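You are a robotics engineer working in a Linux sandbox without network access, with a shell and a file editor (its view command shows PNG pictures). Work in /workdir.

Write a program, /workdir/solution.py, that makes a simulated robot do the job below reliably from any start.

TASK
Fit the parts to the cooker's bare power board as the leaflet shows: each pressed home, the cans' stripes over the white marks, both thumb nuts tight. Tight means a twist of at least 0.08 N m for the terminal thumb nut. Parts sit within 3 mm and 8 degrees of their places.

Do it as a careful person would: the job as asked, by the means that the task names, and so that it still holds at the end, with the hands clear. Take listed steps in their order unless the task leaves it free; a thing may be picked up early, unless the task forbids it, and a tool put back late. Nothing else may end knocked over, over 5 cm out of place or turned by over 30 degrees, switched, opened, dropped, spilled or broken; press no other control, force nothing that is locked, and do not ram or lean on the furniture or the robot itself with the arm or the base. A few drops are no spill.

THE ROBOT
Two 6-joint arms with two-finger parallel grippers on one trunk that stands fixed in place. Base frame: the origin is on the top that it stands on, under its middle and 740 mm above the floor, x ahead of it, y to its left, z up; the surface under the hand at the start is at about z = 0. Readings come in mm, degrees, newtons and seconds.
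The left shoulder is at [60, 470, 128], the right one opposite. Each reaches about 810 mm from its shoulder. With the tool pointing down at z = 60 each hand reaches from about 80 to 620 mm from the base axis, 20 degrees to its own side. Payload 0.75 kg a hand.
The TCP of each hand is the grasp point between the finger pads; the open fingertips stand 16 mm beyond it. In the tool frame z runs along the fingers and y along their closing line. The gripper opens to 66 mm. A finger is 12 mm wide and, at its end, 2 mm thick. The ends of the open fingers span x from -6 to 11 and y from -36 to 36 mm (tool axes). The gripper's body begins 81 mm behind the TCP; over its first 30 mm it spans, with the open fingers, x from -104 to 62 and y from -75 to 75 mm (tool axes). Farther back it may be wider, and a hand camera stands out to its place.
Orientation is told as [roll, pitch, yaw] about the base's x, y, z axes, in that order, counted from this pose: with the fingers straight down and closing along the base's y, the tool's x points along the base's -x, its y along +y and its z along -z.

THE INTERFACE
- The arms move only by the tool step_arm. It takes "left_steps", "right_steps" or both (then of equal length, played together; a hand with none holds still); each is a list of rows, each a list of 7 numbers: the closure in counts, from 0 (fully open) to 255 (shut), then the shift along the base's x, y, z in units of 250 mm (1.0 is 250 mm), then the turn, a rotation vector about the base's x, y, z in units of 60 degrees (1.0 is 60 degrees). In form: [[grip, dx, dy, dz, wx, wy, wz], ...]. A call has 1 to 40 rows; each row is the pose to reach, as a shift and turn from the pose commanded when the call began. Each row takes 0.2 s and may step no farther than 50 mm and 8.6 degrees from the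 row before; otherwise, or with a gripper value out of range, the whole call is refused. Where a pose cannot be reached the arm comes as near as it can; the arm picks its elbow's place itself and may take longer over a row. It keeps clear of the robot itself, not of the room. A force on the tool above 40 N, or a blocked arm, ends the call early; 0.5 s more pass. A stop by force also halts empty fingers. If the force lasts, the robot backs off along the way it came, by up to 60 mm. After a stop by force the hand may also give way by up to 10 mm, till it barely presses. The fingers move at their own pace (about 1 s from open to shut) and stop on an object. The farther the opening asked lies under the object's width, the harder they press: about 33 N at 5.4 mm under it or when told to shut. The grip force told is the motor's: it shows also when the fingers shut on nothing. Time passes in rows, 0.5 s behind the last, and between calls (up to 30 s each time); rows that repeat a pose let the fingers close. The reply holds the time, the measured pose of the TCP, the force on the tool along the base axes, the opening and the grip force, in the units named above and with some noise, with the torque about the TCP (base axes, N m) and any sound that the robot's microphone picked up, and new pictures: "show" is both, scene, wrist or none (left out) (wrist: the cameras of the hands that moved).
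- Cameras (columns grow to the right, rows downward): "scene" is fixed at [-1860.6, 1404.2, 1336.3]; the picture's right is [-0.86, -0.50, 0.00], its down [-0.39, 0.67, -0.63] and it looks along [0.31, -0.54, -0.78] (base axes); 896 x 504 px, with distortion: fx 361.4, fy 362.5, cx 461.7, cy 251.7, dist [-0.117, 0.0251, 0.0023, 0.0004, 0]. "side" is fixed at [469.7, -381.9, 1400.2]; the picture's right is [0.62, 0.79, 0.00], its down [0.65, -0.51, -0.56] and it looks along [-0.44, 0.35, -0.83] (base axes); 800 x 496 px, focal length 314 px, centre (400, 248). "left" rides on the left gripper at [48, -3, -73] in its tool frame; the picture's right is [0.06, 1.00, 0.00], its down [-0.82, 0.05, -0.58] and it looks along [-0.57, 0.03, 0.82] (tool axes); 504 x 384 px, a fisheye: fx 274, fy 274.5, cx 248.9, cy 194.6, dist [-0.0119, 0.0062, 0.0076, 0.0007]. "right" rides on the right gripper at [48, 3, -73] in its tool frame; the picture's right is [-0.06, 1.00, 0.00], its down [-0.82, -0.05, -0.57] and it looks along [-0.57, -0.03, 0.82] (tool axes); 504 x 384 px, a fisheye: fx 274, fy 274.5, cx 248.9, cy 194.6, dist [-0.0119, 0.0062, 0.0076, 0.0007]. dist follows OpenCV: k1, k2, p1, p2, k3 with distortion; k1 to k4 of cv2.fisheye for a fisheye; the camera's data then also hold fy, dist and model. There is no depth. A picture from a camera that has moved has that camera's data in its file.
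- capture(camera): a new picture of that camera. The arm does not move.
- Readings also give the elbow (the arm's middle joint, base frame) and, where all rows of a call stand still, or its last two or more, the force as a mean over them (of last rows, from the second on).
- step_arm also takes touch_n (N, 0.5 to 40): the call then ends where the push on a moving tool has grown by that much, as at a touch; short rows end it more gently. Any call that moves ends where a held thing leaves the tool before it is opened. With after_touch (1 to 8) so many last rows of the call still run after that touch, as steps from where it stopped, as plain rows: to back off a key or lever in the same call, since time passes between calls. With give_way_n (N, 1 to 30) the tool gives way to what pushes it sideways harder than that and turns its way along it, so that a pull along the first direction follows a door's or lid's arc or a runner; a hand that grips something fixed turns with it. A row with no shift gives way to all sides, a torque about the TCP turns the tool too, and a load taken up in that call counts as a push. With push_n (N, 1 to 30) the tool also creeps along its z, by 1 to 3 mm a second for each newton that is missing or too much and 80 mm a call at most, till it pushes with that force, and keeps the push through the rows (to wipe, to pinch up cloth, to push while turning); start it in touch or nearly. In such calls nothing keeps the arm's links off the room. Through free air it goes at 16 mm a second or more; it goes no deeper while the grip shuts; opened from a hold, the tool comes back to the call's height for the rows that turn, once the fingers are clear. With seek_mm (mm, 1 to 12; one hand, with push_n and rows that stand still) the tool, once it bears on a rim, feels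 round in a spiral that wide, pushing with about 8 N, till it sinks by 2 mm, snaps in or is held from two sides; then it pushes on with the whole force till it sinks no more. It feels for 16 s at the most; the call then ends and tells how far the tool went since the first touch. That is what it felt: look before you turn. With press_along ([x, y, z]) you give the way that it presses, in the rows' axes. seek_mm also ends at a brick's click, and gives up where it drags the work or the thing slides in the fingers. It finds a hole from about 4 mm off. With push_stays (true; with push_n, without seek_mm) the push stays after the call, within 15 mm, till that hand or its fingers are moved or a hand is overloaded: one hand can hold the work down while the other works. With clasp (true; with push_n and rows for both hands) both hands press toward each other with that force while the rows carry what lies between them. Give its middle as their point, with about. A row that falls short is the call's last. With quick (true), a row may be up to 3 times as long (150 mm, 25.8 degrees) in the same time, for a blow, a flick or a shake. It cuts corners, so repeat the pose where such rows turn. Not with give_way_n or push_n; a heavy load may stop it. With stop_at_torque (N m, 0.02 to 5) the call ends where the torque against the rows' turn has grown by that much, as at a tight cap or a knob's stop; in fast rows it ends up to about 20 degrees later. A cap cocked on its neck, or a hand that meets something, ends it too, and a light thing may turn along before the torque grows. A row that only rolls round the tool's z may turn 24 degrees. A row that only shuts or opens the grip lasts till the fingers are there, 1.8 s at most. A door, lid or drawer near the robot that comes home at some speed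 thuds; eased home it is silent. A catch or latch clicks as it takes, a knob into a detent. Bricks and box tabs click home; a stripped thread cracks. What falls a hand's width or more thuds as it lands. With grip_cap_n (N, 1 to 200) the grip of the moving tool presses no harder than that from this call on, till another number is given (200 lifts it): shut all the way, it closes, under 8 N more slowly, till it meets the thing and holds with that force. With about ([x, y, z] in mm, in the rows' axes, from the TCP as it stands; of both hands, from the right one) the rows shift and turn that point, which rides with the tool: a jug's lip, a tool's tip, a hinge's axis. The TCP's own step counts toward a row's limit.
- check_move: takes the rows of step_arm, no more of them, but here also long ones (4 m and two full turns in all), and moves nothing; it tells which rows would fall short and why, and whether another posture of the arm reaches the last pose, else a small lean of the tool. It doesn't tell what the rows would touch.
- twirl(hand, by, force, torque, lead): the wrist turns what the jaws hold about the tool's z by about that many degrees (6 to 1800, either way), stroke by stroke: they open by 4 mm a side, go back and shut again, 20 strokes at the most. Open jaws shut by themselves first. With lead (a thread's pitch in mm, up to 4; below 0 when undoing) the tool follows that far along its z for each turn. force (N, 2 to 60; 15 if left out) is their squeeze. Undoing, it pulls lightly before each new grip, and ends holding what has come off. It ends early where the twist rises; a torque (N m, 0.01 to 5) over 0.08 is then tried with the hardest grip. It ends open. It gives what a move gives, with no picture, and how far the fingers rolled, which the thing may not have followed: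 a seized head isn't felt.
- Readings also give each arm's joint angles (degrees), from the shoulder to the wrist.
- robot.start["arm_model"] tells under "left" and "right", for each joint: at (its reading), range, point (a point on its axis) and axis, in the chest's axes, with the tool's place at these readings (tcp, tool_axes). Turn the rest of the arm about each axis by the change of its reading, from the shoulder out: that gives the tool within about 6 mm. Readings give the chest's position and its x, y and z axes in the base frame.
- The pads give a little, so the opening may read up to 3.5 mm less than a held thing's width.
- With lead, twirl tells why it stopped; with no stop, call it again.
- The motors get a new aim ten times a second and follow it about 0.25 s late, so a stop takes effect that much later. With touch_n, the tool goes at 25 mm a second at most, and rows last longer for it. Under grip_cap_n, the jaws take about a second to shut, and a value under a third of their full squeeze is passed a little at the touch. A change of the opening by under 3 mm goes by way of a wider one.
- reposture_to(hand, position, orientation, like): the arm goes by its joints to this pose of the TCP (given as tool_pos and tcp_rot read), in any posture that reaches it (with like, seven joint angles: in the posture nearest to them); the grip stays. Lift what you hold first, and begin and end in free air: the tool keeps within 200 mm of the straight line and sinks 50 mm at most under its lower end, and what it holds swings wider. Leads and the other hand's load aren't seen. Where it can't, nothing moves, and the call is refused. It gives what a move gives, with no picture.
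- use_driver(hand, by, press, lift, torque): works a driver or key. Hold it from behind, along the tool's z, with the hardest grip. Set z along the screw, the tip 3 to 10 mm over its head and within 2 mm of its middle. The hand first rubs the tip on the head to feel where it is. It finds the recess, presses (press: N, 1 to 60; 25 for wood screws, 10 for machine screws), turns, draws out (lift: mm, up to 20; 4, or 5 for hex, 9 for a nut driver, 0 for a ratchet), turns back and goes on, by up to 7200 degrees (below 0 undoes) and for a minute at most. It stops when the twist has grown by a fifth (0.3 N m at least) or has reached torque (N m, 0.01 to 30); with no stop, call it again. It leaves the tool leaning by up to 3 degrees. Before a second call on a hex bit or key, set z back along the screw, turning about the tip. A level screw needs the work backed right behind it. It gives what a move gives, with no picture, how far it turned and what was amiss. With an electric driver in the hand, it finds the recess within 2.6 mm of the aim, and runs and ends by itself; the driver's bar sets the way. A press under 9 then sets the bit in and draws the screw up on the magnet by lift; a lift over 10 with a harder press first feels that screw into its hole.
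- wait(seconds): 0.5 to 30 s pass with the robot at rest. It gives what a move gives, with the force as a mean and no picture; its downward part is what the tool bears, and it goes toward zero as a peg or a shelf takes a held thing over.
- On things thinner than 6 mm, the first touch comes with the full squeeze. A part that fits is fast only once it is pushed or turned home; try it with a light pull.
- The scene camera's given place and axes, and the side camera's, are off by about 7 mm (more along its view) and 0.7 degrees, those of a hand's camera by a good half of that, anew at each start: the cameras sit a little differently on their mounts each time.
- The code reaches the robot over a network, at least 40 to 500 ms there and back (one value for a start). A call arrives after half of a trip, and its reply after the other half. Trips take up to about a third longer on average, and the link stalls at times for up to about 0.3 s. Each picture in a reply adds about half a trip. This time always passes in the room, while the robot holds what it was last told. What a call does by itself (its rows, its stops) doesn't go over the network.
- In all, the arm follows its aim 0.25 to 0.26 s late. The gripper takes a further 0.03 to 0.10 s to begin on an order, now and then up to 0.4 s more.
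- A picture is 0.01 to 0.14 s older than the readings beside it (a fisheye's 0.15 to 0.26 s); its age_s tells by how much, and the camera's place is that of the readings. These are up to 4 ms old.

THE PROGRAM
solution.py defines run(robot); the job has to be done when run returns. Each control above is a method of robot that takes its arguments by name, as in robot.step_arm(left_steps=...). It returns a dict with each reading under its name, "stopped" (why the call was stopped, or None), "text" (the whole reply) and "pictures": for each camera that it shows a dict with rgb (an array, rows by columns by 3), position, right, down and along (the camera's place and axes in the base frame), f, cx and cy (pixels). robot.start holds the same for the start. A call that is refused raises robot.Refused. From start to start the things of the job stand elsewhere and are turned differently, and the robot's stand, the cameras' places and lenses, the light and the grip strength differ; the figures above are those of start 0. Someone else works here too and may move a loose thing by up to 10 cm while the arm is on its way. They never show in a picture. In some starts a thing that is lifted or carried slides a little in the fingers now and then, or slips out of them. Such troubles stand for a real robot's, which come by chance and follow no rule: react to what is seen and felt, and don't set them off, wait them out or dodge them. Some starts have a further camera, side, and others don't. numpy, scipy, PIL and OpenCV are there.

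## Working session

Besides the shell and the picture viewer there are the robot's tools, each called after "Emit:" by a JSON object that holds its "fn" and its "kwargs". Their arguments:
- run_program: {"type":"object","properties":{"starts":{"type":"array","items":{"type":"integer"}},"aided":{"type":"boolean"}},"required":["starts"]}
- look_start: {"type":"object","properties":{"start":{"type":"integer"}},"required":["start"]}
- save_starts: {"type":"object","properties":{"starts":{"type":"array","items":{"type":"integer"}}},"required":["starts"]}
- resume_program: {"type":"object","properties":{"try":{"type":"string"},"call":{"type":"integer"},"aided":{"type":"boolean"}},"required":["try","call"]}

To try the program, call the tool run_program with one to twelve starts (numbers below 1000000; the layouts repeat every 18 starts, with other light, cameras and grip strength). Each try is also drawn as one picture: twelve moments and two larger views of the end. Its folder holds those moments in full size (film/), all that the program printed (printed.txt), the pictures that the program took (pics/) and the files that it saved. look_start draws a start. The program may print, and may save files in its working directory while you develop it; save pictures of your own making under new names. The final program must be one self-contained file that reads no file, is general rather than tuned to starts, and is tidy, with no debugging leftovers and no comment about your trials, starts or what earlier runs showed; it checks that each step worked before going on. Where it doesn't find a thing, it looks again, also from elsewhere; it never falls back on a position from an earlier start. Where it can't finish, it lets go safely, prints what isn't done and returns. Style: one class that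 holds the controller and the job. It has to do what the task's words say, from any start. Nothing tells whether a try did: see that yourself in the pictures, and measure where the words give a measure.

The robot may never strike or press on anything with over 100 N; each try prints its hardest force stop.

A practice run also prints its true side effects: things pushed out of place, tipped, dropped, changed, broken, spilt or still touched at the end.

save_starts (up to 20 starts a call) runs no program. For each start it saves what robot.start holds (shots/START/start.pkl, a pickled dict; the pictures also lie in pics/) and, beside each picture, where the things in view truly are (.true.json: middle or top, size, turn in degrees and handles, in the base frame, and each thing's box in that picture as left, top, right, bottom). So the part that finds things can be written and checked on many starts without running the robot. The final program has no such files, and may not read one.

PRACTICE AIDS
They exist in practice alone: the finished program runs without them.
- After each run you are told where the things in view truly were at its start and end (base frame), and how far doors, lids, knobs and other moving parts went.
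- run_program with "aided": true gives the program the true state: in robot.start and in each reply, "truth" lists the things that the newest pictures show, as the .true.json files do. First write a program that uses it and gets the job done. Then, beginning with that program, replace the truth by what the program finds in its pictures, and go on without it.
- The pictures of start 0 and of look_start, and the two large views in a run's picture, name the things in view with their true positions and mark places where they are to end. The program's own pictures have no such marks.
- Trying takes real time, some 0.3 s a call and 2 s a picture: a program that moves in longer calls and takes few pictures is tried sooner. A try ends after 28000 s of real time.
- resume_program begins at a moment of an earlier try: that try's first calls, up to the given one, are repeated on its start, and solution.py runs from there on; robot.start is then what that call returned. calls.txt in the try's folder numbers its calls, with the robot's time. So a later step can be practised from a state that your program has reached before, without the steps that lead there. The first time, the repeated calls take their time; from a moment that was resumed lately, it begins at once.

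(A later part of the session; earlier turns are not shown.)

```bash
cd /workdir; cat src/60_handling.py src/70_job.py
```

```text
    # ---- holding parts

    def take(self, arm, part, grasp):
        """Closes the fingers on a part that lies between them."""
        off = inverse(part.pose @ grasp.pose) @ self.tool(arm)
        opening = self.set_opening(arm, 0)
        self.note('take', part, off=off[:3, 3], opening=opening, width=grasp.width)
        if not max(grasp.width - 4, 1.5) < opening < grasp.width + 1:
            return False
        if part.holder:
            part.holder.held = None
        arm.held, part.holder, part.width = part, arm, grasp.width
        part.in_hand = inverse(grasp.pose @ shift(off[X, 3], 0, off[Z, 3]))
        return True

    def let_go(self, arm):
        """Notes that the arm's part is now on its own."""
        part = arm.held
        arm.held, part.holder, part.pose = None, None, self.tool(arm) @ part.in_hand
        return part

    def check_hold(self, arm):
        if arm.held and self.read(arm, 'opening') < 1.5:
            part = self.let_go(arm)
            part.pose[Z, 3] = self.ground(part.pose[None, :3, 3])[0, Z]
            raise RuntimeError(f'the {part.kind.name} left the fingers')

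    def hold_of(self, part):
        """The grasp in which a part is held now, as a set of one."""
        return np.rec.fromrecords([(inverse(part.in_hand), part.width, False, 0)], GRASP)

    def feel(self, part, view):
        """Corrects how a part lies in the fingers from their own camera.  Tells whether it lies about as it did."""
        kind, tool = part.kind, view.pose @ inverse(view.mount)
        T = tool @ part.in_hand
        patches = [patch_of(view, middle_of(kind, T), kind.radius + 20, self.obstacles(view.arm))]
        doubt = (doubt_of((1.2, 1.5, 0.05), 0, patches[0].axes) + doubt_of(0, (1, 3, 2), tool)
                 + doubt_of(0, (0, 0, 8 * kind.round), T))
        fits = [refine(patches, kind, tool @ slip @ part.in_hand, doubt) for slip in SLIPS]
        scores, shares = np.array([likeness(patches, kind, fit) for fit in fits]).T
        best = np.argmax(np.where((scores > scores[0] + 3 + 0.08 * abs(scores[0])) & (shares > shares[0]), scores, -np.inf))
        moved, turned = gap(kind, fits[best], T)
        self.note('feel', part, fits[best], [view], T, best=best, score=scores[best], share=shares[best])
        part.in_hand = inverse(tool) @ fits[best]
        return moved < 2.2 and turned < 6 + 8 * kind.round and shares[best] > STILL_THERE

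    def pick(self, arm, part, grasp):
        kind, tool = part.kind, part.pose @ grasp.pose
        slack = np.array([3.5, 2.5, 5, 7])
        room = self.room_to_pick(part, np.array([tool] * len(slack)), grasp.width + 2 * slack)
        opening = grasp.width + 2 * slack[(np.minimum(room, slack) + slack / 10).argmax()]
        self.park(self.other(arm))
        self.set_opening(arm, opening)
        self.go(arm, tool @ shift(z=-32), show='wrist')
        view = self.view(arm)
        patches = [patch_of(view, middle_of(kind, part.pose), kind.radius + 15, self.scenery(part))]
        T = refine(patches, kind, part.pose, doubt_of((1.5, 1.5, 0.6), (0.5, 0.5, 2)))
        share = likeness(patches, kind, T)[1]
        self.note('pregrasp', part, T, [view], part.pose, share=share, opening=opening, room=room)
        if share < STILL_THERE:
            raise RuntimeError(f'the {kind.name} is no longer where it was')
        part.pose, part.share, tool = T, None, T @ grasp.pose
        part.failures.append(grasp.pose)
        self.creep(arm, tool @ shift(z=-3 - depth_of(kind, grasp)), 0.9)
        if self.creep(arm, tool, touch_n=25) > 4 or not self.take(arm, part, grasp):
            self.withdraw(arm, opening)
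            raise RuntimeError(f'the fingers missed the {kind.name}')
        self.slide(arm, shift(z=16) @ tool, pace=5, rest=False)
        self.slide(arm, shift(z=45) @ tool, pace=15, show='wrist')
        part.sure &= self.feel(part, self.view(arm))
        part.failures.pop()

    def withdraw(self, arm, opening):
        """Opens the fingers and draws them back."""
        self.set_opening(arm, opening)
        self.slide(arm, self.tool(arm) @ shift(z=-38), pace=8)

    def set_down(self, arm):
        """Lays the arm's part on a free spot of the mat."""
        part, blocks = arm.held, self.scenery()
        spots = grid((150, 380), 15, 29).reshape(-1, 3) + (300, 0, 0)
        spots = spots[abs(norm(spots - arm.shoulder) - 380) < 120]
        spot = spots[distances(spots[:, None] + grid((45, 45), 15).reshape(-1, 3), blocks).sum(1).argmax()]
        tool = pose(turn(Z, bearing(spot - arm.shoulder)) @ DOWN, spot * (1, 1, 0))
        tool[Z, 3] = max(apply(part.in_hand, part.kind.points)[:, Z].max(), 17)
        self.park(self.other(arm))
        self.go(arm, shift(z=35) @ tool)
        self.slide(arm, tool, pace=6)
        self.withdraw(arm, self.let_go(arm).width + 10)

    # ---- from hand to hand

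    def examine(self, part, between):
        """Holds a part up to the other hand, which looks at it from around the given pose and learns how it is held."""
        kind, giver, taker = part.kind, part.holder, self.other(part.holder)
        self.park(taker)
        if not any(self.travel(giver, backward(giver, tool)) for tool in self.meetings(giver, between)[:3]):
            raise RuntimeError('the hands found no place to meet')
        self.set_opening(taker, 60)
        T, views = self.tool(giver) @ part.in_hand, []
        pivot = self.tool(giver) @ between @ shift(*PAD)
        for swing in ((28, 0, 0), (-28, 0, 0), (0, 25, 0)):
            turns = pose(spin(np.outer((1, 0.7, 0.4, 0), swing)))
            tools = np.vstack([pivot @ turns @ shift(z=-back) for back in (55, 75, 100)])
            views.append(self.look_from(taker, tools, 8))
        views = [view for view in views if view]
        if not views:
            raise RuntimeError(f'the {taker.name} hand found no view of the {kind.name}')
        patches = [patch_of(view, middle_of(kind, T), kind.radius + 20, self.obstacles(taker, part)) for view in views]

        def penalty(other):
            moved, turned = gap(kind, other, T)
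            return max(moved - 3, 0) + min(turned / 8, 6) * part.sure
        part.pose, score, lead = best_pose(patches, kind, self.tool(giver) @ SLIPS @ part.in_hand, penalty)
        share = likeness(patches, kind, part.pose)[1]
        self.note('examine', part, part.pose, views, T, score=score, lead=lead, share=share)
        if share < STILL_THERE:
            part.pose = T
        part.in_hand, part.sure = between_pads(kind, inverse(self.tool(giver)) @ part.pose, part.in_hand), True
        return gap(kind, part.pose, T)

    def show(self, part):
        """Lets the other camera find out how a part lies in the fingers."""
        for swing, roll in product((-110, 110, -135, 135), (90, -90, 0, 180)):
            between = shift(*PAD) @ pose(turn(Y, swing) @ turn(Z, roll)) @ shift(*-PAD)
            if len(self.meetings(part.holder, between)) > 3:
                self.examine(part, between)
                break

    def hand_over(self, part, grasp):
        """Passes a part to the other hand, unless it turns out to lie otherwise than was thought."""
        kind, giver, taker, width = part.kind, part.holder, self.other(part.holder), part.width
        moved, turned = self.examine(part, part.in_hand @ grasp.pose)
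        if moved > 5 or turned > 12:
            return
        tool, opening = part.pose @ grasp.pose, grasp.width + 6
        self.set_opening(taker, opening)
        self.go(taker, tool @ shift(z=-22 - depth_of(kind, grasp)))
        self.creep(taker, tool @ shift(z=-3 - depth_of(kind, grasp)), 0.9)
        if self.creep(taker, tool) > 4 or not self.take(taker, part, grasp):
            self.withdraw(taker, opening)
            raise RuntimeError(f'the {taker.name} hand missed the {kind.name}')
        self.withdraw(giver, width + 6)
        part.sure = self.feel(part, self.view(taker))

    # ---- fitting

    def push(self, arm, tool, point, force):
        """Aims at a tool pose so that, once there, a point of the hand still presses down with a force."""
        q = self.line(arm, self.joints(arm), tool)[-1]
        J = jacobian(arm, q, point)
        lead = FRICTION * np.clip(-20 * np.linalg.inv(J)[:, Z], -1, 1)
        aim = self.rest_aim(arm, q) + lead - COMPLIANCE * np.degrees(J[Z]) * force / 1000
        return self.play(arm, [aim] * 3, pace=5)

    def press(self, arm, tool, point, blocked=np.inf):
        """Presses down ever harder until something snaps in, unless the tool is blocked so high.  Tells how high it stays."""
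        for force in (3, 8, 13, 17, 21, 25):
            self.sounds = ''
            went, height = self.push(arm, tool, point, force), self.tool(arm)[Z, 3] - tool[Z, 3]
            self.note('push', force=force, off=self.tool(arm)[:3, 3] - tool[:3, 3], sounds=self.sounds, F=self.read(arm, 'wrist_force'))
            if not went or 'snap' in self.sounds or height < -4 or force > 10 and height > blocked:
                break
        self.play(arm, [self.rest_aim(arm, self.joints(arm))] * 2, pace=8)
        return height

    def latched(self):
        return self.sounds.rfind('snap') > self.sounds.rfind('pop')

    def hover(self, part, way, aside):
        """Holds a part just over its place, by sight.  Gives that place, or None if the part has slipped in the fingers."""
        arm = part.holder
        for look in range(4):
            view = self.view(arm)
            place = self.anchor(view, self.places(part)[way, :3, 3]) @ self.places(part)[way]
            if not self.feel(part, view):
                return None
            target = shift(*aside) @ shift(z=part.kind.entry + 2.5) @ place
            miss = (self.whereabouts(part) - target)[:3, 3]
            self.note('hover', miss=miss)
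            if norm(miss * (1, 1, 0.3)) < 0.5 + 0.2 * look:
                break
            self.creep(arm, target @ inverse(part.in_hand), 0.4)
        return place

    def insert(self, part):
        """Carries a part to its place and presses it in, unless it turns out to have slipped in the fingers."""
        kind, arm = part.kind, part.holder
        way = self.fitting_costs(arm, part, self.hold_of(part)).argmin()
        tool = self.places(part)[way] @ inverse(part.in_hand)
        lee = self.board[:3, Y] * (kind.name == 'heat sink')
        self.park(self.other(arm))
        self.go(arm, shift(*3 * lee) @ shift(z=36) @ tool, show='wrist')
        for aside in TRIALS @ turn(Z, bearing(tool[:, Y]) - 90).T:
            place = self.hover(part, way, aside + lee)
            if place is None:
                part.sure = False
                self.slide(arm, shift(z=30) @ self.tool(arm), pace=10)
                return False
            tool = shift(*aside) @ place @ inverse(part.in_hand)
            if kind.name == 'nut':
                self.push(arm, shift(z=3) @ tool, place[:3, 3], 3)
                self.note('nut', off=self.tool(arm)[:3, 3] - tool[:3, 3])
                self.relax(arm)
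                break
            height = self.press(arm, tool, place[:3, 3], kind.entry - 2.3)
            if self.latched() or height < kind.entry - 2.3:
                break
            if not aside.any():
                sight = self.whereabouts(part)[:3, 3] - (self.tool(arm) @ arm.mount)[:3, 3]
                deeper = sight * np.clip(kind.entry - height, -3, 3) / min(sight[Z], -40)
                part.in_hand = shift(*deeper @ tool[:3, :3]) @ part.in_hand
            self.slide(arm, shift(z=height + 4) @ tool, pace=6)
        self.withdraw(arm, self.let_go(arm).width + 3)
        part.fast = kind.name != 'nut' and self.latched()
        return True

    def reach_over(self, part, tops, opening):
        """Brings the better arm just above one of some tool poses at a part on the board.  Gives arm and pose."""
        room = room_to_grip(tops, np.full(len(tops), opening), self.scenery(part))
        costs = np.array([posture_costs(arm, tops, 30) + tightness(room, -9, 3) for arm in self.arms])
        side, best = np.unravel_index(costs.argmin(), costs.shape)
        arm = self.arms[side]
        self.park(self.other(arm))
        self.set_opening(arm, opening)
        self.go(arm, shift(z=30) @ tops[best])
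        self.creep(arm, shift(z=11) @ tops[best])
        return arm, tops[best]

    def press_home(self, part):
        """Presses with the shut fingertips on top of a part that stands in its place."""
        top = self.board @ part.place @ shift(*np.mean(part.kind.pins or [(0, 0)], 0), part.kind.high[Z])
        tips = top @ pose(turn(Z, np.array([60, 90, 120, 240, 270, 300])) @ DOWN) @ shift(-PAD[X], 0, -FINGER[0, 0])
        arm, tool = self.reach_over(part, tips, 0)
        height = self.press(arm, tool, top[:3, 3])
        self.slide(arm, shift(z=35) @ tool, pace=10)
        part.fast = self.latched() or abs(height) < 1 and 'pop' not in self.sounds
        self.note('pressed home', height=height, fast=part.fast)

    def tighten(self, part):
        """Screws down a nut that sits on its stud, stroke by stroke, until two strokes in a row meet the twist asked for."""
        arm, stops = self.nearer_arm(part.pose[:3, 3]), 0
        start, stroke = np.outer((-100, 195), np.eye(6)[5] * arm.sense)

        def over_stud(moved=np.eye(4)):
            spot = apply(moved @ self.board @ part.place, [(0, 0, FINGER[0, 0] + 1)])[0]
            return np.r_[backward(arm, pose(DOWN, spot))[:5], 0] + start
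        self.park(self.other(arm))
        self.set_opening(arm, 28)
        self.go(arm, shift(z=24) @ forward(arm, over_stud()))
        q = over_stud(self.anchor(self.view(arm), part.pose[:3, 3]))
        self.creep(arm, forward(arm, q), 0.4)
        for _ in range(16):
            gripped = self.set_opening(arm, 0, grip_cap_n=20) > 12
            self.play(arm, [arm.aim + stroke], swing=5, stop_at_torque=TWIST)
            stopped = str(self.stopped)
            self.note('stroke', q5=self.joints(arm)[5], off=(self.tool(arm) - forward(arm, q))[:3, 3], op=self.read(arm, 'opening'), stopped=stopped[:70])
            stops = stops + 1 if 'torque' in stopped else 0
            self.set_opening(arm, 28, grip_cap_n=200)
            if stops == 2 or not gripped:
                break
            self.move(arm, [q])
            self.settle(arm, q, 0.5)
        self.withdraw(arm, 28)
        part.fast = stops == 2
    # ---- the job

    def bring(self, part):
        """Picks a part up, passes it on as often as needed and puts it in."""
        if not part.holder:
            grasps = grasps_of(part.kind)
            chain = self.plan(part, [(arm, cheapest(grasps, self.pick_costs(arm, part, grasps), 400)) for arm in self.arms])
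            self.note('chain', part, chain=chain)
            if not chain:
                raise RuntimeError(f'no grasp reaches the {part.kind.name}')
            self.pick(chain.arms[0], part, chain.grasps[0])
        for _ in range(7):
            chain = self.plan(part, [(part.holder, self.hold_of(part))])
            self.note('chain', part, chain=chain)
            if not chain:
                break
            if len(chain.arms) > 1:
                self.hand_over(part, chain.grasps[1])
            elif not part.sure:
                self.show(part)
            elif self.insert(part):
                return
        self.set_down(part.holder)

    def misfit(self, part):
        """How far a part lies beside its place and above it, and by how many degrees it is turned."""
        offs = inverse(self.places(part)) @ part.pose
        turned = tilt_of(-offs[0]) if part.kind.round and part.kind.either_way else norm(spin_vector(offs[:, :3, :3])).min()
        self.note('misfit', part, beside=norm(offs[0, :2, 3]), above=offs[0, Z, 3], turned=turned)
        return norm(offs[0, :2, 3]), offs[0, Z, 3], turned

    def sits_right(self, part):
        """Looks whether a part that has snapped in, or is screwed tight, sits at its place."""
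        places, views = self.places(part), []
        part.pose = places[gap(part.kind, places, part.pose)[1].argmin()]
        patches = self.look_at(part, views, azimuths=(-90, 90))
        if not patches:
            raise RuntimeError(f'there is no view of the {part.kind.name}')
        T = refine(patches, part.kind, part.pose, doubt_of(1.5, 2))
        (score, share), (moved, turned) = likeness(patches, part.kind, T), gap(part.kind, T, part.pose)
        self.note('sits', part, T, views, part.pose, score=score, share=share, flipped=likeness(patches, part.kind, T @ pose(turn(Z, 180)))[0])
        return share > STILL_THERE and moved < 3 and turned < 8

    def advance(self, part):
        """Takes the next step with a part."""
        if part.fast:
            part.fast = part.fitted = self.sits_right(part)
            return
        if not part.holder:
            self.find(part)
            beside, above, turned = self.misfit(part)
            if beside < 3 and -3 < above < 6 and turned < 20:
                (self.tighten if part.kind.name == 'nut' else self.press_home)(part)
                return
        self.bring(part)

    def fit(self, part):
        """Fits one part, trying again after setbacks.  Tells whether it sits right."""
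        for _ in range(9):
            try:
                self.advance(part)
            except RuntimeError as setback:
                print(f'Setback: {setback}.')
                self.note('TROUBLE', why=str(setback))
                self.back_off()
            if part.fitted:
                break
        return part.fitted

    def back_off(self):
        """Draws the hands back from whatever they are close to."""
        for arm in self.arms:
            shape, blocks, tool = self.shape(arm), self.obstacles(arm), self.tool(arm)
            tools = np.array([tool, tool @ shift(z=-35), shift(z=35) @ tool])
            best = np.minimum(clearance(tools, shape, blocks), 12).argmax()
            if best:
                self.slide(arm, tools[best], pace=10)

    def prepare(self):
        for arm in self.arms:
            self.resync(arm)
        for arm in self.arms:
            self.calibrate(arm)
        self.ink = learn_ink(self.sightings)
        self.take_stock([view for arm in self.arms[::-1] for view in self.survey_views(arm)])

    def run(self):
        self.prepare()
        for part in self.parts:
            self.fit(part)
        for arm in self.arms:
            self.park(arm)


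def run(robot):
    BoardFitter(robot).run()
```

```bash
cd /workdir; cat src/55_search.py src/58_plan.py src/40_grasps.py; cat dev/dbg.py dev/ed.py
```

```text
    # ---- finding parts

    def take_stock(self, views):
        """Learns the cameras' colours from the mat, and where the leaflet and the parts lie."""
        self.plank = self.board
        around = grid((340, 170), 10).reshape(-1, 3)
        around = apply(self.plank, around[(abs(around[:, :2]) > (320, 155)).any(1)])
        for arm in self.arms:
            seen = np.vstack([sample(np.dstack([view.rgb, view.free]), project(view, around))
                              for view in views if view.arm is arm])
            arm.gain = np.median(seen[seen[:, 3] > 0, :3], 0) / MAT_COLOUR
            arm.palette = palette(arm.gain)
        self.leaflet = find_leaflet(views, self.plank)
        chart, parts = self.chart(views), sorted(self.parts, key=lambda part: SEARCH_ORDER.index(part.kind.name))
        for part in parts:
            part.pose = next(self.candidates(part.kind, chart), None)
        for part in sorted((part for part in parts if part.pose is not None), key=lambda part: part.pose[Y, 3]):
            self.inspect(part)
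        for part in parts:
            if part.pose is None:
                self.search(part, chart)

    def ground(self, points):
        """The points of the bench, plank, foam or board that lie under the given ones."""
        points = points * (1.0, 1.0, 0.0)
        for b in plank_blocks(self.plank)[:3] + board_blocks(self.board)[:2]:
            points[(abs(apply(b.into, points)) < b.half)[..., :2].all(-1), Z] = b.high[Z]
        return points

    def chart(self, views):
        """Pictures of the bench, with how much each paint stands out at points just above it."""
        points = self.ground(grid((310, 540), 3) + (270, 0, 0)) + np.array([7, 14, 22])[:, None, None, None] * EYE[Z]
        return Record(views=views, points=points, paints=plan_view(views, points, self.scenery()), things={}, searched=set())

    def candidates(self, kind, chart):
        """Rough poses at which a chart seems to show a part that is not accounted for, the likeliest first."""
        for T in self.plank @ centred(kind, EYE, np.reshape(kind.rests, (-1, 3))):
            if all(part.pose is None or norm((part.pose - T)[:3, 3]) > 12 for part in self.parts):
                yield T
        scenery, found = self.scenery(), []
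        free = distances(chart.points, scenery).min(0) > 1
        colour = sum(chart.paints[PAINT[name]] for name in kind.paints[:2] if name == kind.paints[0] or name == 'black') * free
        maps = np.array([blur(level, kind.radius / 9) - 0.8 * blur(level, kind.radius / 3) for level in colour]) * free
        peaks = (maps == ndimage.maximum_filter(maps, 9)) & (maps > max(0.2 * maps.max(), 0.015))
        unclaimed = [spot for spot in chart.things.values() if distances(spot, scenery) > 1] * (kind.name in chart.searched)
        chart.searched.add(kind.name)
        for spot in [*chart.points[peaks][np.argsort(-maps[peaks])[:8]], *unclaimed]:
            patches, fits = [patch_of(view, spot, kind.radius + 22, scenery) for view in best_views(chart.views, spot, 4)], []
            for T in self.starts(kind, patches, spot) if len(patches) > 1 else ():
                T = refine(patches, kind, T)
                score, share = likeness(patches, kind, T)
                fits.append(((score - 2 * unrest(kind, T, scenery)) * max(share - 0.2, 0) * (3 if in_foam(T) else 1), T))
            found += sorted(fits, key=lambda fit: fit[0])[-1:]
        self.note('candidates ' + kind.name, found=[(round(m), *middle_of(kind, T)[:2].astype(int).tolist()) for m, T in found if m > 0])
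        poses = []
        for merit, T in sorted(found, key=lambda fit: -fit[0]):
            if merit > 0.5 and all(gap(kind, T, other)[0] > 15 for other in poses):
                poses.append(T)
                chart.things[tuple(middle_of(kind, T) // 30)] = middle_of(kind, T)
        yield from poses

    def starts(self, kind, patches, spot):
        """Poses from which to fit a part near a spot: those that suit the colours, and standing ones."""
        poses = [*rough_poses(patches, kind, spot, 10)[0], centred(kind, self.plank[:3, :3], spot)]
        for z in {0, -kind.low[Z]}:
            standing = pose(self.plank[:3, :3], self.ground(spot + grid((12, 12), 1.5).reshape(-1, 3)) + (0, 0, z))
            poses.append(standing[cover(patches, kind.skins[0], standing).argmax()])
        return poses

    def nearer_arm(self, point):
        return self.arms[int(point[Y] < 0)]

    def look_at(self, part, views, **sides):
        """Adds close views of a part to a list, and gives the patches of them all."""
        spot = middle_of(part.kind, part.pose)
        views += self.close_views(self.nearer_arm(spot), spot, part.kind.radius, part, **sides)
        return [patch_of(view, middle_of(part.kind, part.pose), part.kind.radius + 22, self.scenery(part)) for view in views]

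    def inspect(self, part):
        """Finds a part's exact pose from close by.  Tells whether the part is there; if not, its pose is forgotten."""
        kind, views = part.kind, []
        for azimuths, slant in (((-60, 180, 60), 30), ((120, 180, -120), 55)):
            patches, scenery = self.look_at(part, views, azimuths=azimuths, slant=slant), self.scenery(part)
            if len(patches) < 2:
                score = share = 0
                continue
            T = refine(patches, kind, part.pose, doubt_of(2, 2))
            (score, share), (moved, turned) = likeness(patches, kind, T), gap(kind, T, part.pose)
            if part.share and share > 0.9 * part.share and moved < 2.5 and turned < 6:
                self.note('again', part, T, views, part.pose, score=score, share=share)
                part.pose = T
                return True
            if kind.faint and part.pose[Z, 3] > 16 and part.pose[Z, Z] > 0.95:
                T, lead = shifted_pose(patches, kind, part.pose, grid((9, 9), 3), UPRIGHT), np.inf
            else:
                starts = [part.pose, *self.starts(kind, patches, middle_of(kind, part.pose))]
                T, _, lead = best_pose(patches, kind, starts, lambda T: unrest(kind, T, scenery))
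            score, share = likeness(patches, kind, T)
            part.pose, part.share, part.sure = T, None, not kind.pins or lead > (2 if in_foam(T) and not kind.round else 4)
            self.note('inspect', part, T, views, score=score, share=share, lead=lead)
            if share < STILL_THERE or share > RECOGNISED + 0.05 and (part.sure or in_foam(T) and kind.either_way):
                break
        found = share > RECOGNISED and score > (4 if kind.faint else 13)
        part.pose, part.share = (part.pose, share) if found else (None, None)
        return found

    def search(self, part, chart):
        """Inspects the spots at which a chart seems to show a part.  Tells whether it is at one."""
        for part.pose in islice(self.candidates(part.kind, chart), 3):
            if self.inspect(part):
                return True
        return False

    def find(self, part):
        """Looks for a part where it was last seen, then around there, then all over the bench."""
        if part.pose is not None:
            spot = self.ground(part.pose[None, :3, 3])[0]
            if self.inspect(part) or self.search(part, self.chart(self.close_views(self.nearer_arm(spot), spot, 70, slant=20))):
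                return
        for variant in (1, 2):
            if self.search(part, self.chart([view for arm in self.arms for view in self.survey_views(arm, variant)])):
                return
        raise RuntimeError(f'the {part.kind.name} was not found')

    def note(self, *facts, **figures):
        pass
    # ---- planning

    def room_to_pick(self, part, tools, openings):
        """The room for the hand at a part; where the part seems to be sunk in its ground, the ground lies that much lower."""
        points = apply(part.pose, part.kind.points[part.kind.points[:, Z] >= 0])
        sunk = min(-distances(points, self.scenery(*self.parts)).min(), (self.ground(points) - points)[:, Z].max())
        return room_to_grip(shift(z=max(sunk, 0)) @ tools, openings, self.scenery(part))

    def room_to_fit(self, part, tools, openings):
        """The room for the hand at a part's place; at a clip's, a finger reaches between the fins of the heat sink."""
        return room_to_grip(tools, openings, self.scenery(*(self.parts if part.kind.name == 'clip' else [part])))

    def pick_costs(self, arm, part, grasps):
        """The cost of picking a part up where it lies with each grasp."""
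        tools = part.pose @ grasps.pose
        costs = np.where(tilt_of(tools) < 65, posture_costs(arm, tools, 35) + (tilt_of(tools) / 30) ** 2, np.inf)
        fit = np.isfinite(costs)
        costs[fit] += 3 * tightness(self.room_to_pick(part, tools[fit], grasps.width[fit] + 5), -4, 2.5)
        costs += norm(apply(grasps.pose, [PAD])[:, 0] - part.kind.middle) / 12
        for failed in part.failures:
            costs += 5 * ((grasps.pose[:, :3, :3] * failed[:3, :3]).sum((1, 2)) > 2.8)
            costs += 5 * (norm(apply(grasps.pose - failed, [PAD])[:, 0]) < 3)
        return costs

    def places(self, part):
        """All poses in which a part is rightly fitted."""
        step = 30 if part.kind.name == 'nut' else 180 if part.kind.either_way else 360
        return self.board @ part.place @ pose(turn(Z, np.arange(0, 360, step)))

    def fitting_costs(self, arm, part, grasps):
        """For each of a part's places, the cost of fitting it there with each grasp."""
        kind = part.kind
        places = self.places(part)
        tools = (places[:, None] @ grasps.pose).reshape(-1, 4, 4)
        costs = np.where(tilt_of(tools) < 65, posture_costs(arm, tools, 30) + (tilt_of(tools) / 20) ** 2, np.inf)
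        fit, widths = np.isfinite(costs), np.tile(grasps.width, len(places))
        costs[fit] += tightness(self.room_to_fit(part, tools[fit], widths[fit] + 3), -1.5, 2.5)
        camera_outside = np.maximum(tools[:, :2, X] @ (places[0] - self.board)[:2, 3], 0)
        pads = apply(grasps.pose, [PAD])[:, 0]
        may_topple = (grasps.pose[:, :2, Y] @ unit(np.ptp(kind.pins or [(0.0, 0.0)], axis=0))) ** 2
        return ((costs + camera_outside / 60).reshape(len(places), -1) + 3 * may_topple
                + norm(pads[:, :2]) / 3 + abs(pads[:, Z] - 0.7 * kind.high[Z]) / 20)

    def plan(self, part, holds):
        """The cheapest chain of arms and grasps from one of the holds (arm, grasps) to the part's place."""
        grasps, chains = grasps_of(part.kind), []
        finals = {arm.name: self.fitting_costs(arm, part, grasps).min(0) for arm in self.arms}
        for passes, (arm, firsts) in product(range(3), holds):
            if not len(firsts) or chains and chains[0].cost < firsts.cost.min() + passes * HAND_OVER_COST:
                continue
            arms = [arm, self.other(arm), arm][:passes + 1]
            if passes == 0:
                stages, costs = [firsts], firsts.cost + self.fitting_costs(arm, part, firsts).min(0)
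            else:
                count = 90 if passes == 1 else 30
                stages = [cheapest(firsts, firsts.cost, count), cheapest(grasps, finals[arms[-1].name], count)]
                stages[1:1] = [grasps[grasps.square]] * (passes - 1)
                costs = stages[0].cost
                for givers, takers in zip(stages, stages[1:]):
                    costs = costs[..., None] + hand_over_costs(givers, takers) + takers.cost
            for _ in range(6 if costs.size else 0):
                best = np.unravel_index(costs.argmin(), costs.shape)
                chain = Record(cost=costs[best], arms=arms, grasps=[stage[i] for stage, i in zip(stages, best)])
                if np.isfinite(chain.cost) and all(len(self.meetings(giver, inverse(a.pose) @ b.pose))
                                                   for giver, a, b in zip(arms, chain.grasps, chain.grasps[1:])):
                    chains = sorted(chains + [chain], key=lambda chain: chain.cost)
                    break
                costs[best] = np.inf
        return chains[0] if chains else None

    def meetings(self, giver, between):
        """Poses of a tool, the best first, at which the other tool can take the given pose in its frame."""
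        taker, tools = self.other(giver), MEETINGS[MEETINGS[:, Z, Z] < 0.3]
        for arm, offset in ((giver, np.eye(4)), (taker, between), (giver, shift(z=-40)), (taker, between @ shift(z=-60))):
            tools = tools[within_limits(backward(arm, tools @ offset), 10)]
        postures, costs = [backward(giver, tools), backward(taker, tools @ between)], 0
        for arm, q in zip((giver, taker), postures):
            along = forward(arm, q)[:, :3, Z]
            costs += (q[:, 3] / 50) ** 2 + (q[:, 5] / 150) ** 4 + ((q[:, 4] - 60) / 45) ** 2 + np.maximum(q[:, 2] - 120, 0) / 15
            costs += 4 * np.maximum(along[:, Y] * arm.side, 0) + 3 * np.maximum(along[:, Z], 0)
        costs += (tools @ between @ taker.mount)[:, Z, Z]
        forearms = [apply(links(arm, q)[2], np.outer((0, 100, 200, 300), EYE[X])) for arm, q in zip((giver, taker), postures)]
        apart = norm(forearms[0][:, None] - forearms[1][:, :, None]).min((1, 2)) > 170
        tools, blocks = tools[apart][np.argsort(costs[apart])[:40]], self.scenery()
        room = clearance(np.array([tools, tools @ between, tools @ between @ shift(z=-60)]), hand_shape(66), blocks)
        return tools[room.min(0) > 20]

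# -------------------------------------------------------------------- grasps

GRASP = [('pose', float, (4, 4)), ('width', float), ('square', bool), ('cost', float)]
HAND_OVER_COST = 10.0
# Ways in which a part may have slid between the pads; the first is none.
SLIPS = np.array([shift(*PAD) @ pose(turn(Y, tilt), (0.8 * way, 0, 0.6 * way)) @ shift(*-PAD)
                  for tilt in (0, -14, 14) for way in (0, -3, 3, -6, 6)])
MEETINGS = np.vstack([pose(Rotation.random(2500, random_state=1).as_matrix(), p)
                      for p in product((200, 270), (-90, 0, 90), (160, 210))])


def hand_distance(points, opening):
    """How far points, given in a tool's frame, lie outside that hand."""
    x, y, z = np.moveaxis(points, -1, 0)
    x0, x1, y0, y1 = (np.interp(z, FINGER[::-1, 0], FINGER[::-1, i]) for i in range(1, 5))
    beyond_pad = abs(y) - opening / 2
    outside = np.stack([np.maximum(x0 - x, x - x1), np.maximum(y0 - beyond_pad, beyond_pad - y1), abs(z + 30) - 46], -1)
    nearest = norm(np.maximum(outside, 0)) + np.minimum(outside.max(-1), 0)
    behind = z < -40
    for low, high in HAND_BODY:
        outside = box_distance(points[behind] - np.add(low, high) / 2, np.subtract(high, low) / 2) - 5
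        nearest[behind] = np.minimum(nearest[behind], outside)
    return nearest


def grasps_of(kind):
    """All grasps of a kind of part: the tool's pose in the part's frame, the width, and whether it is a square one."""
    found = []
    for each in kind.grips:
        for yaw, tilt in product({None: range(0, 360, 15), X: (90, 270)}.get(each.axis, (0, 180)), range(0, 360, 15)):
            R = turn(X, 90 * (each.axis == Z)) @ turn(Z, yaw) @ turn(Y, tilt) @ DOWN
            found += [(pose(R, pad - R @ PAD), each.width, yaw % 45 == 0 and tilt % 45 == 0, 0) for pad in each.pads]
    grasps = np.rec.fromrecords(found, GRASP)
    room = hand_distance(apply(inverse(grasps.pose), kind.points), grasps.width[:, None] + 1).min(1)
    return grasps[room > 0]


def depth_of(kind, grasp):
    """How far the fingertips pass a part's nearest point on their way to a grasp."""
    return FINGER[0, 0] - apply(inverse(grasp.pose), kind.points)[:, Z].min()


def between_pads(kind, seen, before):
    """A part's pose in a tool's frame as seen from outside, put midway between the pads as it was before."""
    return shift(y=(middle_of(kind, before) - middle_of(kind, seen))[Y]) @ seen


def cheapest(grasps, costs, count):
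    """The grasps of least cost, with their costs; those much like a cheaper one come last."""
    grasps = grasps[np.isfinite(costs)].copy()
    grasps.cost = costs[np.isfinite(costs)]
    chosen, handicap = [], grasps.cost.copy()
    for _ in range(min(count, len(grasps))):
        chosen.append(handicap.argmin())
        handicap += 0.7 * ((grasps.pose[:, :3, :3] * grasps.pose[chosen[-1], :3, :3]).sum((1, 2)) > 2.8)
        handicap[chosen[-1]] = np.inf
    return grasps[chosen]


def tightness(room, least, ample):
    """The cost of having only so much room."""
    return np.where(room > least, 8 * np.clip((ample - room) / (ample - least), 0, 1) ** 2, np.inf)


def tilt_of(tools):
    """How many degrees the fingers point off straight down."""
    return np.degrees(np.arccos(np.clip(-tools[..., Z, Z], -1, 1)))


def room_to_grip(tools, openings, blocks):
    """The room of an open hand at tool poses and on its way to them; far from the fingertips, room counts for less."""
    room = np.full(len(tools), FAR)
    for opening, back in product(np.unique(openings), (0, 3, 8, 20, 35)):
        these, shape = (openings == opening) & (room > -5), hand_shape(opening)
        gaps = distances(apply(tools[these] @ shift(z=-back), shape.points), blocks)
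        room[these] = np.minimum(room[these], (gaps / (1 + shape.room) ** np.sign(gaps)).min(-1))
    return room


def posture_costs(arm, tools, lift):
    """The cost of reaching tool poses, the stretch before them and the one above them."""
    q = backward(arm, np.array([tools, tools @ shift(z=-35), shift(z=lift) @ tools]))
    reached = within_limits(q, 2).all(0) & (abs(q - q[0]).max((0, 2)) < 35)
    return np.where(reached, 2 * ~within_limits(q, 10).all(0) + (q[0, :, 3] / 60) ** 2 + 2 * (q[0, :, 2] > 152), np.inf)


def hand_over_costs(givers, takers):
    """For each pair of grasps of one part, the cost of passing it from the first to the second."""
    between = (inverse(givers.pose)[:, None] @ takers.pose).reshape(-1, 4, 4)
    widths = np.array(list(product(givers.width, takers.width))).reshape(-1, 2)
    room = np.where(between[:, Z, Z] < 0.15, FAR, -1.0)
    for back, stride, (moving, T) in product((0, 12), (5, 1), ((1, between), (0, inverse(between)))):
        for width in np.unique(widths[:, moving]):
            these = np.flatnonzero((widths[:, moving] == width) & (room > 0.3))
            points = np.vstack([BODY_POINTS[::4], finger_points(width + 6)[:, :, (0, 1, 6, 7)].reshape(-1, 3)]
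                               + [finger_points(width)[:, :4].reshape(-1, 3)] * (back == 0))
            gaps = hand_distance(apply(T[these], points[::stride] - (0, 0, back)), widths[these, 1 - moving, None])
            room[these] = np.minimum(room[these], gaps.min(1))
    costs = HAND_OVER_COST + tightness(room, 0.3, 4) + 4 * np.maximum(-between[:, Z, Z] - 0.6, 0)
    return costs.reshape(len(givers), len(takers))


import pickle, time, sys, os, traceback, copy
np.set_printoptions(suppress=True, linewidth=220, precision=1)
cv2.setNumThreads(1)
TRUE = {'rectifier': 'bridge rectifier', 'transistor': 'power transistor', 'heat sink': 'finned heat sink', 'clip': 'spring clip', 'nut': 'terminal thumb nut', 'varistor': 'disc varistor', 'fuse': 'ceramic fuse', 'transformer': 'small transformer', 'buzzer': 'round buzzer', 'choke': 'ring choke'}


def fmt(v):
    return '%.2f' % v if isinstance(v, (float, np.floating)) else '[' + ' '.join('%.1f' % x for x in v) + ']' if isinstance(v, np.ndarray) and v.ndim == 1 else str(v)


class Dbg(BoardFitter):
    def __init__(self, robot):
        self.f = open('log.txt', 'w'); self.pk = open('log.pkl', 'wb'); self.n = 0; self.nv = 0; self.nn = 0; self.tag = ''; self.T = []
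        self.t0 = time.time()
        super().__init__(robot)
        self.dump('start', robot.start)

    def dump(self, kind, x):
        pickle.dump((kind, self.tag, x), self.pk); self.pk.flush()

    def log(self, *a):
        print(*a, file=self.f); self.f.flush()

    def state(self):
        parts = [dict(p.__dict__, kind=p.kind.name, holder=p.holder and p.holder.name) for p in self.parts]
        return dict(parts=parts, board=self.board, plank=self.plank, leaflet=self.leaflet, arms=[dict(errors=a.errors, aim=a.aim, grip=a.grip, mount=a.mount, gain=a.__dict__.get('gain')) for a in self.arms],
                    reply={a: b for a, b in self.reply.items() if a not in ('pictures', 'truth', 'text', 'arm_model')})

    def restore(self, s):
        self.board, self.plank, self.leaflet = s['board'], s['plank'], s['leaflet']
        for a, d in zip(self.arms, s['arms']):
            if a.palette is None: a.palette = palette(d['gain'])
            a.__dict__.update(d); a.held = None
        for p, d in zip(self.parts, s['parts']):
            p.__dict__.update(d, kind=p.kind, place=p.place, bounds=p.bounds, holder=d['holder'] and self.arms[d['holder'] == 'right'])
            if p.holder: p.holder.held = p

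    def call(self, control, **k):
        o = super().call(control, **k); self.n += 1
        if o.get('truth'): self.T = o['truth']
        h = k.get('hand') or ('right' if 'right_steps' in k else 'left' if 'left_steps' in k else self.__dict__.get('lasth', 'left')); self.lasth = h
        extra = [l for l in o['text'].split('\n') if not l.startswith(('left_', 'right_', 'chest', 'clock', 'left joints', 'right joints', 'stops so far', 'truth'))]
        opts = {a: (np.round(b, 2) if not isinstance(b, str) else b) for a, b in k.items() if a not in ('left_steps', 'right_steps', 'hand', 'show', 'like', 'position', 'orientation')}
        who = '/'.join(f.name for f in traceback.extract_stack()[-6:-1] if f.name not in ('run', 'play', 'call', 'send', 'main', 'move', 'fit', 'bring'))
        self.log('  #%d %.0fs %s %s' % (self.n, o['clock'], h[0], who), o[h + '_tool_pos'], o[h + '_tcp_rot'], 'F', o[h + '_wrist_force'], 'op', o[h + '_opening'], o[h + '_grip_force'], ' '.join(f'{a}={b}' for a, b in opts.items()), ' | '.join(extra))
        if o['stopped'] or any(w in o['text'] for w in ('leant', 'out of reach', 'thud', 'pop', 'crack')) or control == 'twirl': self.log('! #%d' % self.n, h[0], who, ' | '.join(extra)[:230])
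        self.dump('call', (control, k, {a: b for a, b in o.items() if a not in ('pictures', 'truth')}))
        return o

    def view(self, arm, *a, **k):
        v = super().view(arm, *a, **k); v.id = self.nv; self.nv += 1
        v.truth = self.reply.get('truth'); v.opening = float(self.read(arm, 'opening'))
        d = dict(v.__dict__); d['arm'] = arm.name; d['free'] = np.packbits(d['free'] > 0)
        self.dump('view', d); self.log('  view', v.id, arm.name, self.tag)
        return v

    def note(self, what, part=None, T=None, views=(), ref=None, **k):
        s = ''; self.nn += 1
        if 'chain' in k:
            c = k.pop('chain')
            s = 'none' if c is None else '%s %.1f ' % (''.join(a.name[0].upper() for a in c.arms), c.cost) + ' '.join('(w%.0f t%.0f p%s)' % (g.width, tilt_of(g.pose), fmt(apply(g.pose, [PAD])[0])) for g in c.grasps)
            if c is not None and not part.holder: s += ' picktilt %.0f' % tilt_of(part.pose @ c.grasps[0].pose)
        if T is not None and ref is not None: s += 'd%s r%s' % (fmt((middle_of(part.kind, T) - middle_of(part.kind, ref)) @ ref[:3, :3]), fmt(spin_vector(ref[:3, :3].T @ T[:3, :3])))
        elif T is not None: s += 'at%s up%s' % (fmt(middle_of(part.kind, T)), fmt(T[2, :3]))
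        if T is not None and views:
            c = apply(T, [(part.kind.low + part.kind.high) / 2])[0]
            ts = [t for v in views for t in v.truth or () if t['name'] == TRUE.get(part.kind.name, part.kind.name + ' capacitor')]
            if ts: t = min(ts, key=lambda t: norm(c - t['centre'])); s += ' TRUE%s tilt %s' % (fmt(t['centre'] - c), t['tilt'])
        self.log('n%d #%d %s %s' % (self.nn, self.n, what + (' ' + part.kind.name if part and not self.tag else ''), s), ' '.join(f'{a}={fmt(b)}' for a, b in k.items()))
        if part is not None: self.dump('note', Record(nn=self.nn, n=self.n, what=what, part=[p is part for p in self.parts].index(True), T=T, ref=ref, views=[v.id for v in views], k=k, state=self.state()))

    def take_stock(self, views):
        self.dump('prep', dict(ink=self.ink)); self.dump('survey', [v.id for v in views]); super().take_stock(views)

    def fit(self, part):
        self.tag = part.kind.name; self.note('==== ' + self.tag, part, t=int(self.reply['clock']), real=int(time.time() - self.t0))
        try: ok = super().fit(part)
        except Exception: self.log('CRASH', ' '.join(traceback.format_exc().split('\n')[-7:])[-500:]); ok = False
        if not ok:
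            self.log('FAILED', self.tag)
            for a in self.arms:
                try:
                    if a.held: self.set_down(a)
                except Exception:
                    if a.held: self.let_go(a); self.set_opening(a, 60)
        return ok


def resume(robot, folder, nn, cls=None):
    f = open(f'/workdir/runs/{folder}/log.pkl', 'rb'); F = (cls or Dbg)(Record(start=pickle.load(f)[2])); F.robot = robot
    while 1:
        k, t, x = pickle.load(f)
        if k == 'prep': F.__dict__.update(x); F.dump('prep', x)
        if k == 'note' and x.nn == nn: break
    F.restore(x.state); F.reply = robot.start; F.n = x.n; return F, x.part
import glob
def rep(name,*pairs):
    f=glob.glob(f'/workdir/src/{name}*.py')[0] if name[0].isdigit() else f'/workdir/dev/{name}.py'; s=open(f).read()
    for a,b in zip(pairs[::2],pairs[1::2]):
        assert s.count(a)==1,(name,s.count(a),a[:70]); s=s.replace(a,b)
    open(f,'w').write(s)
def redef(name,text):
    """replace a def (function or method) of the same name"""
    import re
    f=glob.glob(f'/workdir/src/{name}*.py')[0] if name[0].isdigit() else f'/workdir/dev/{name}.py'; L=open(f).read().split('\n'); text=text.strip('\n')
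    head=text.split('(')[0]+'('; ind=len(head)-len(head.lstrip()); i=[k for k,l in enumerate(L) if l.startswith(head)]; assert len(i)==1,head; i=j=i[0]; j+=1
    while j<len(L) and (not L[j].strip() or len(L[j])-len(L[j].lstrip())>ind): j+=1
    while not L[j-1].strip(): j-=1
    open(f,'w').write('\n'.join(L[:i]+text.split('\n')+L[j:]))
```

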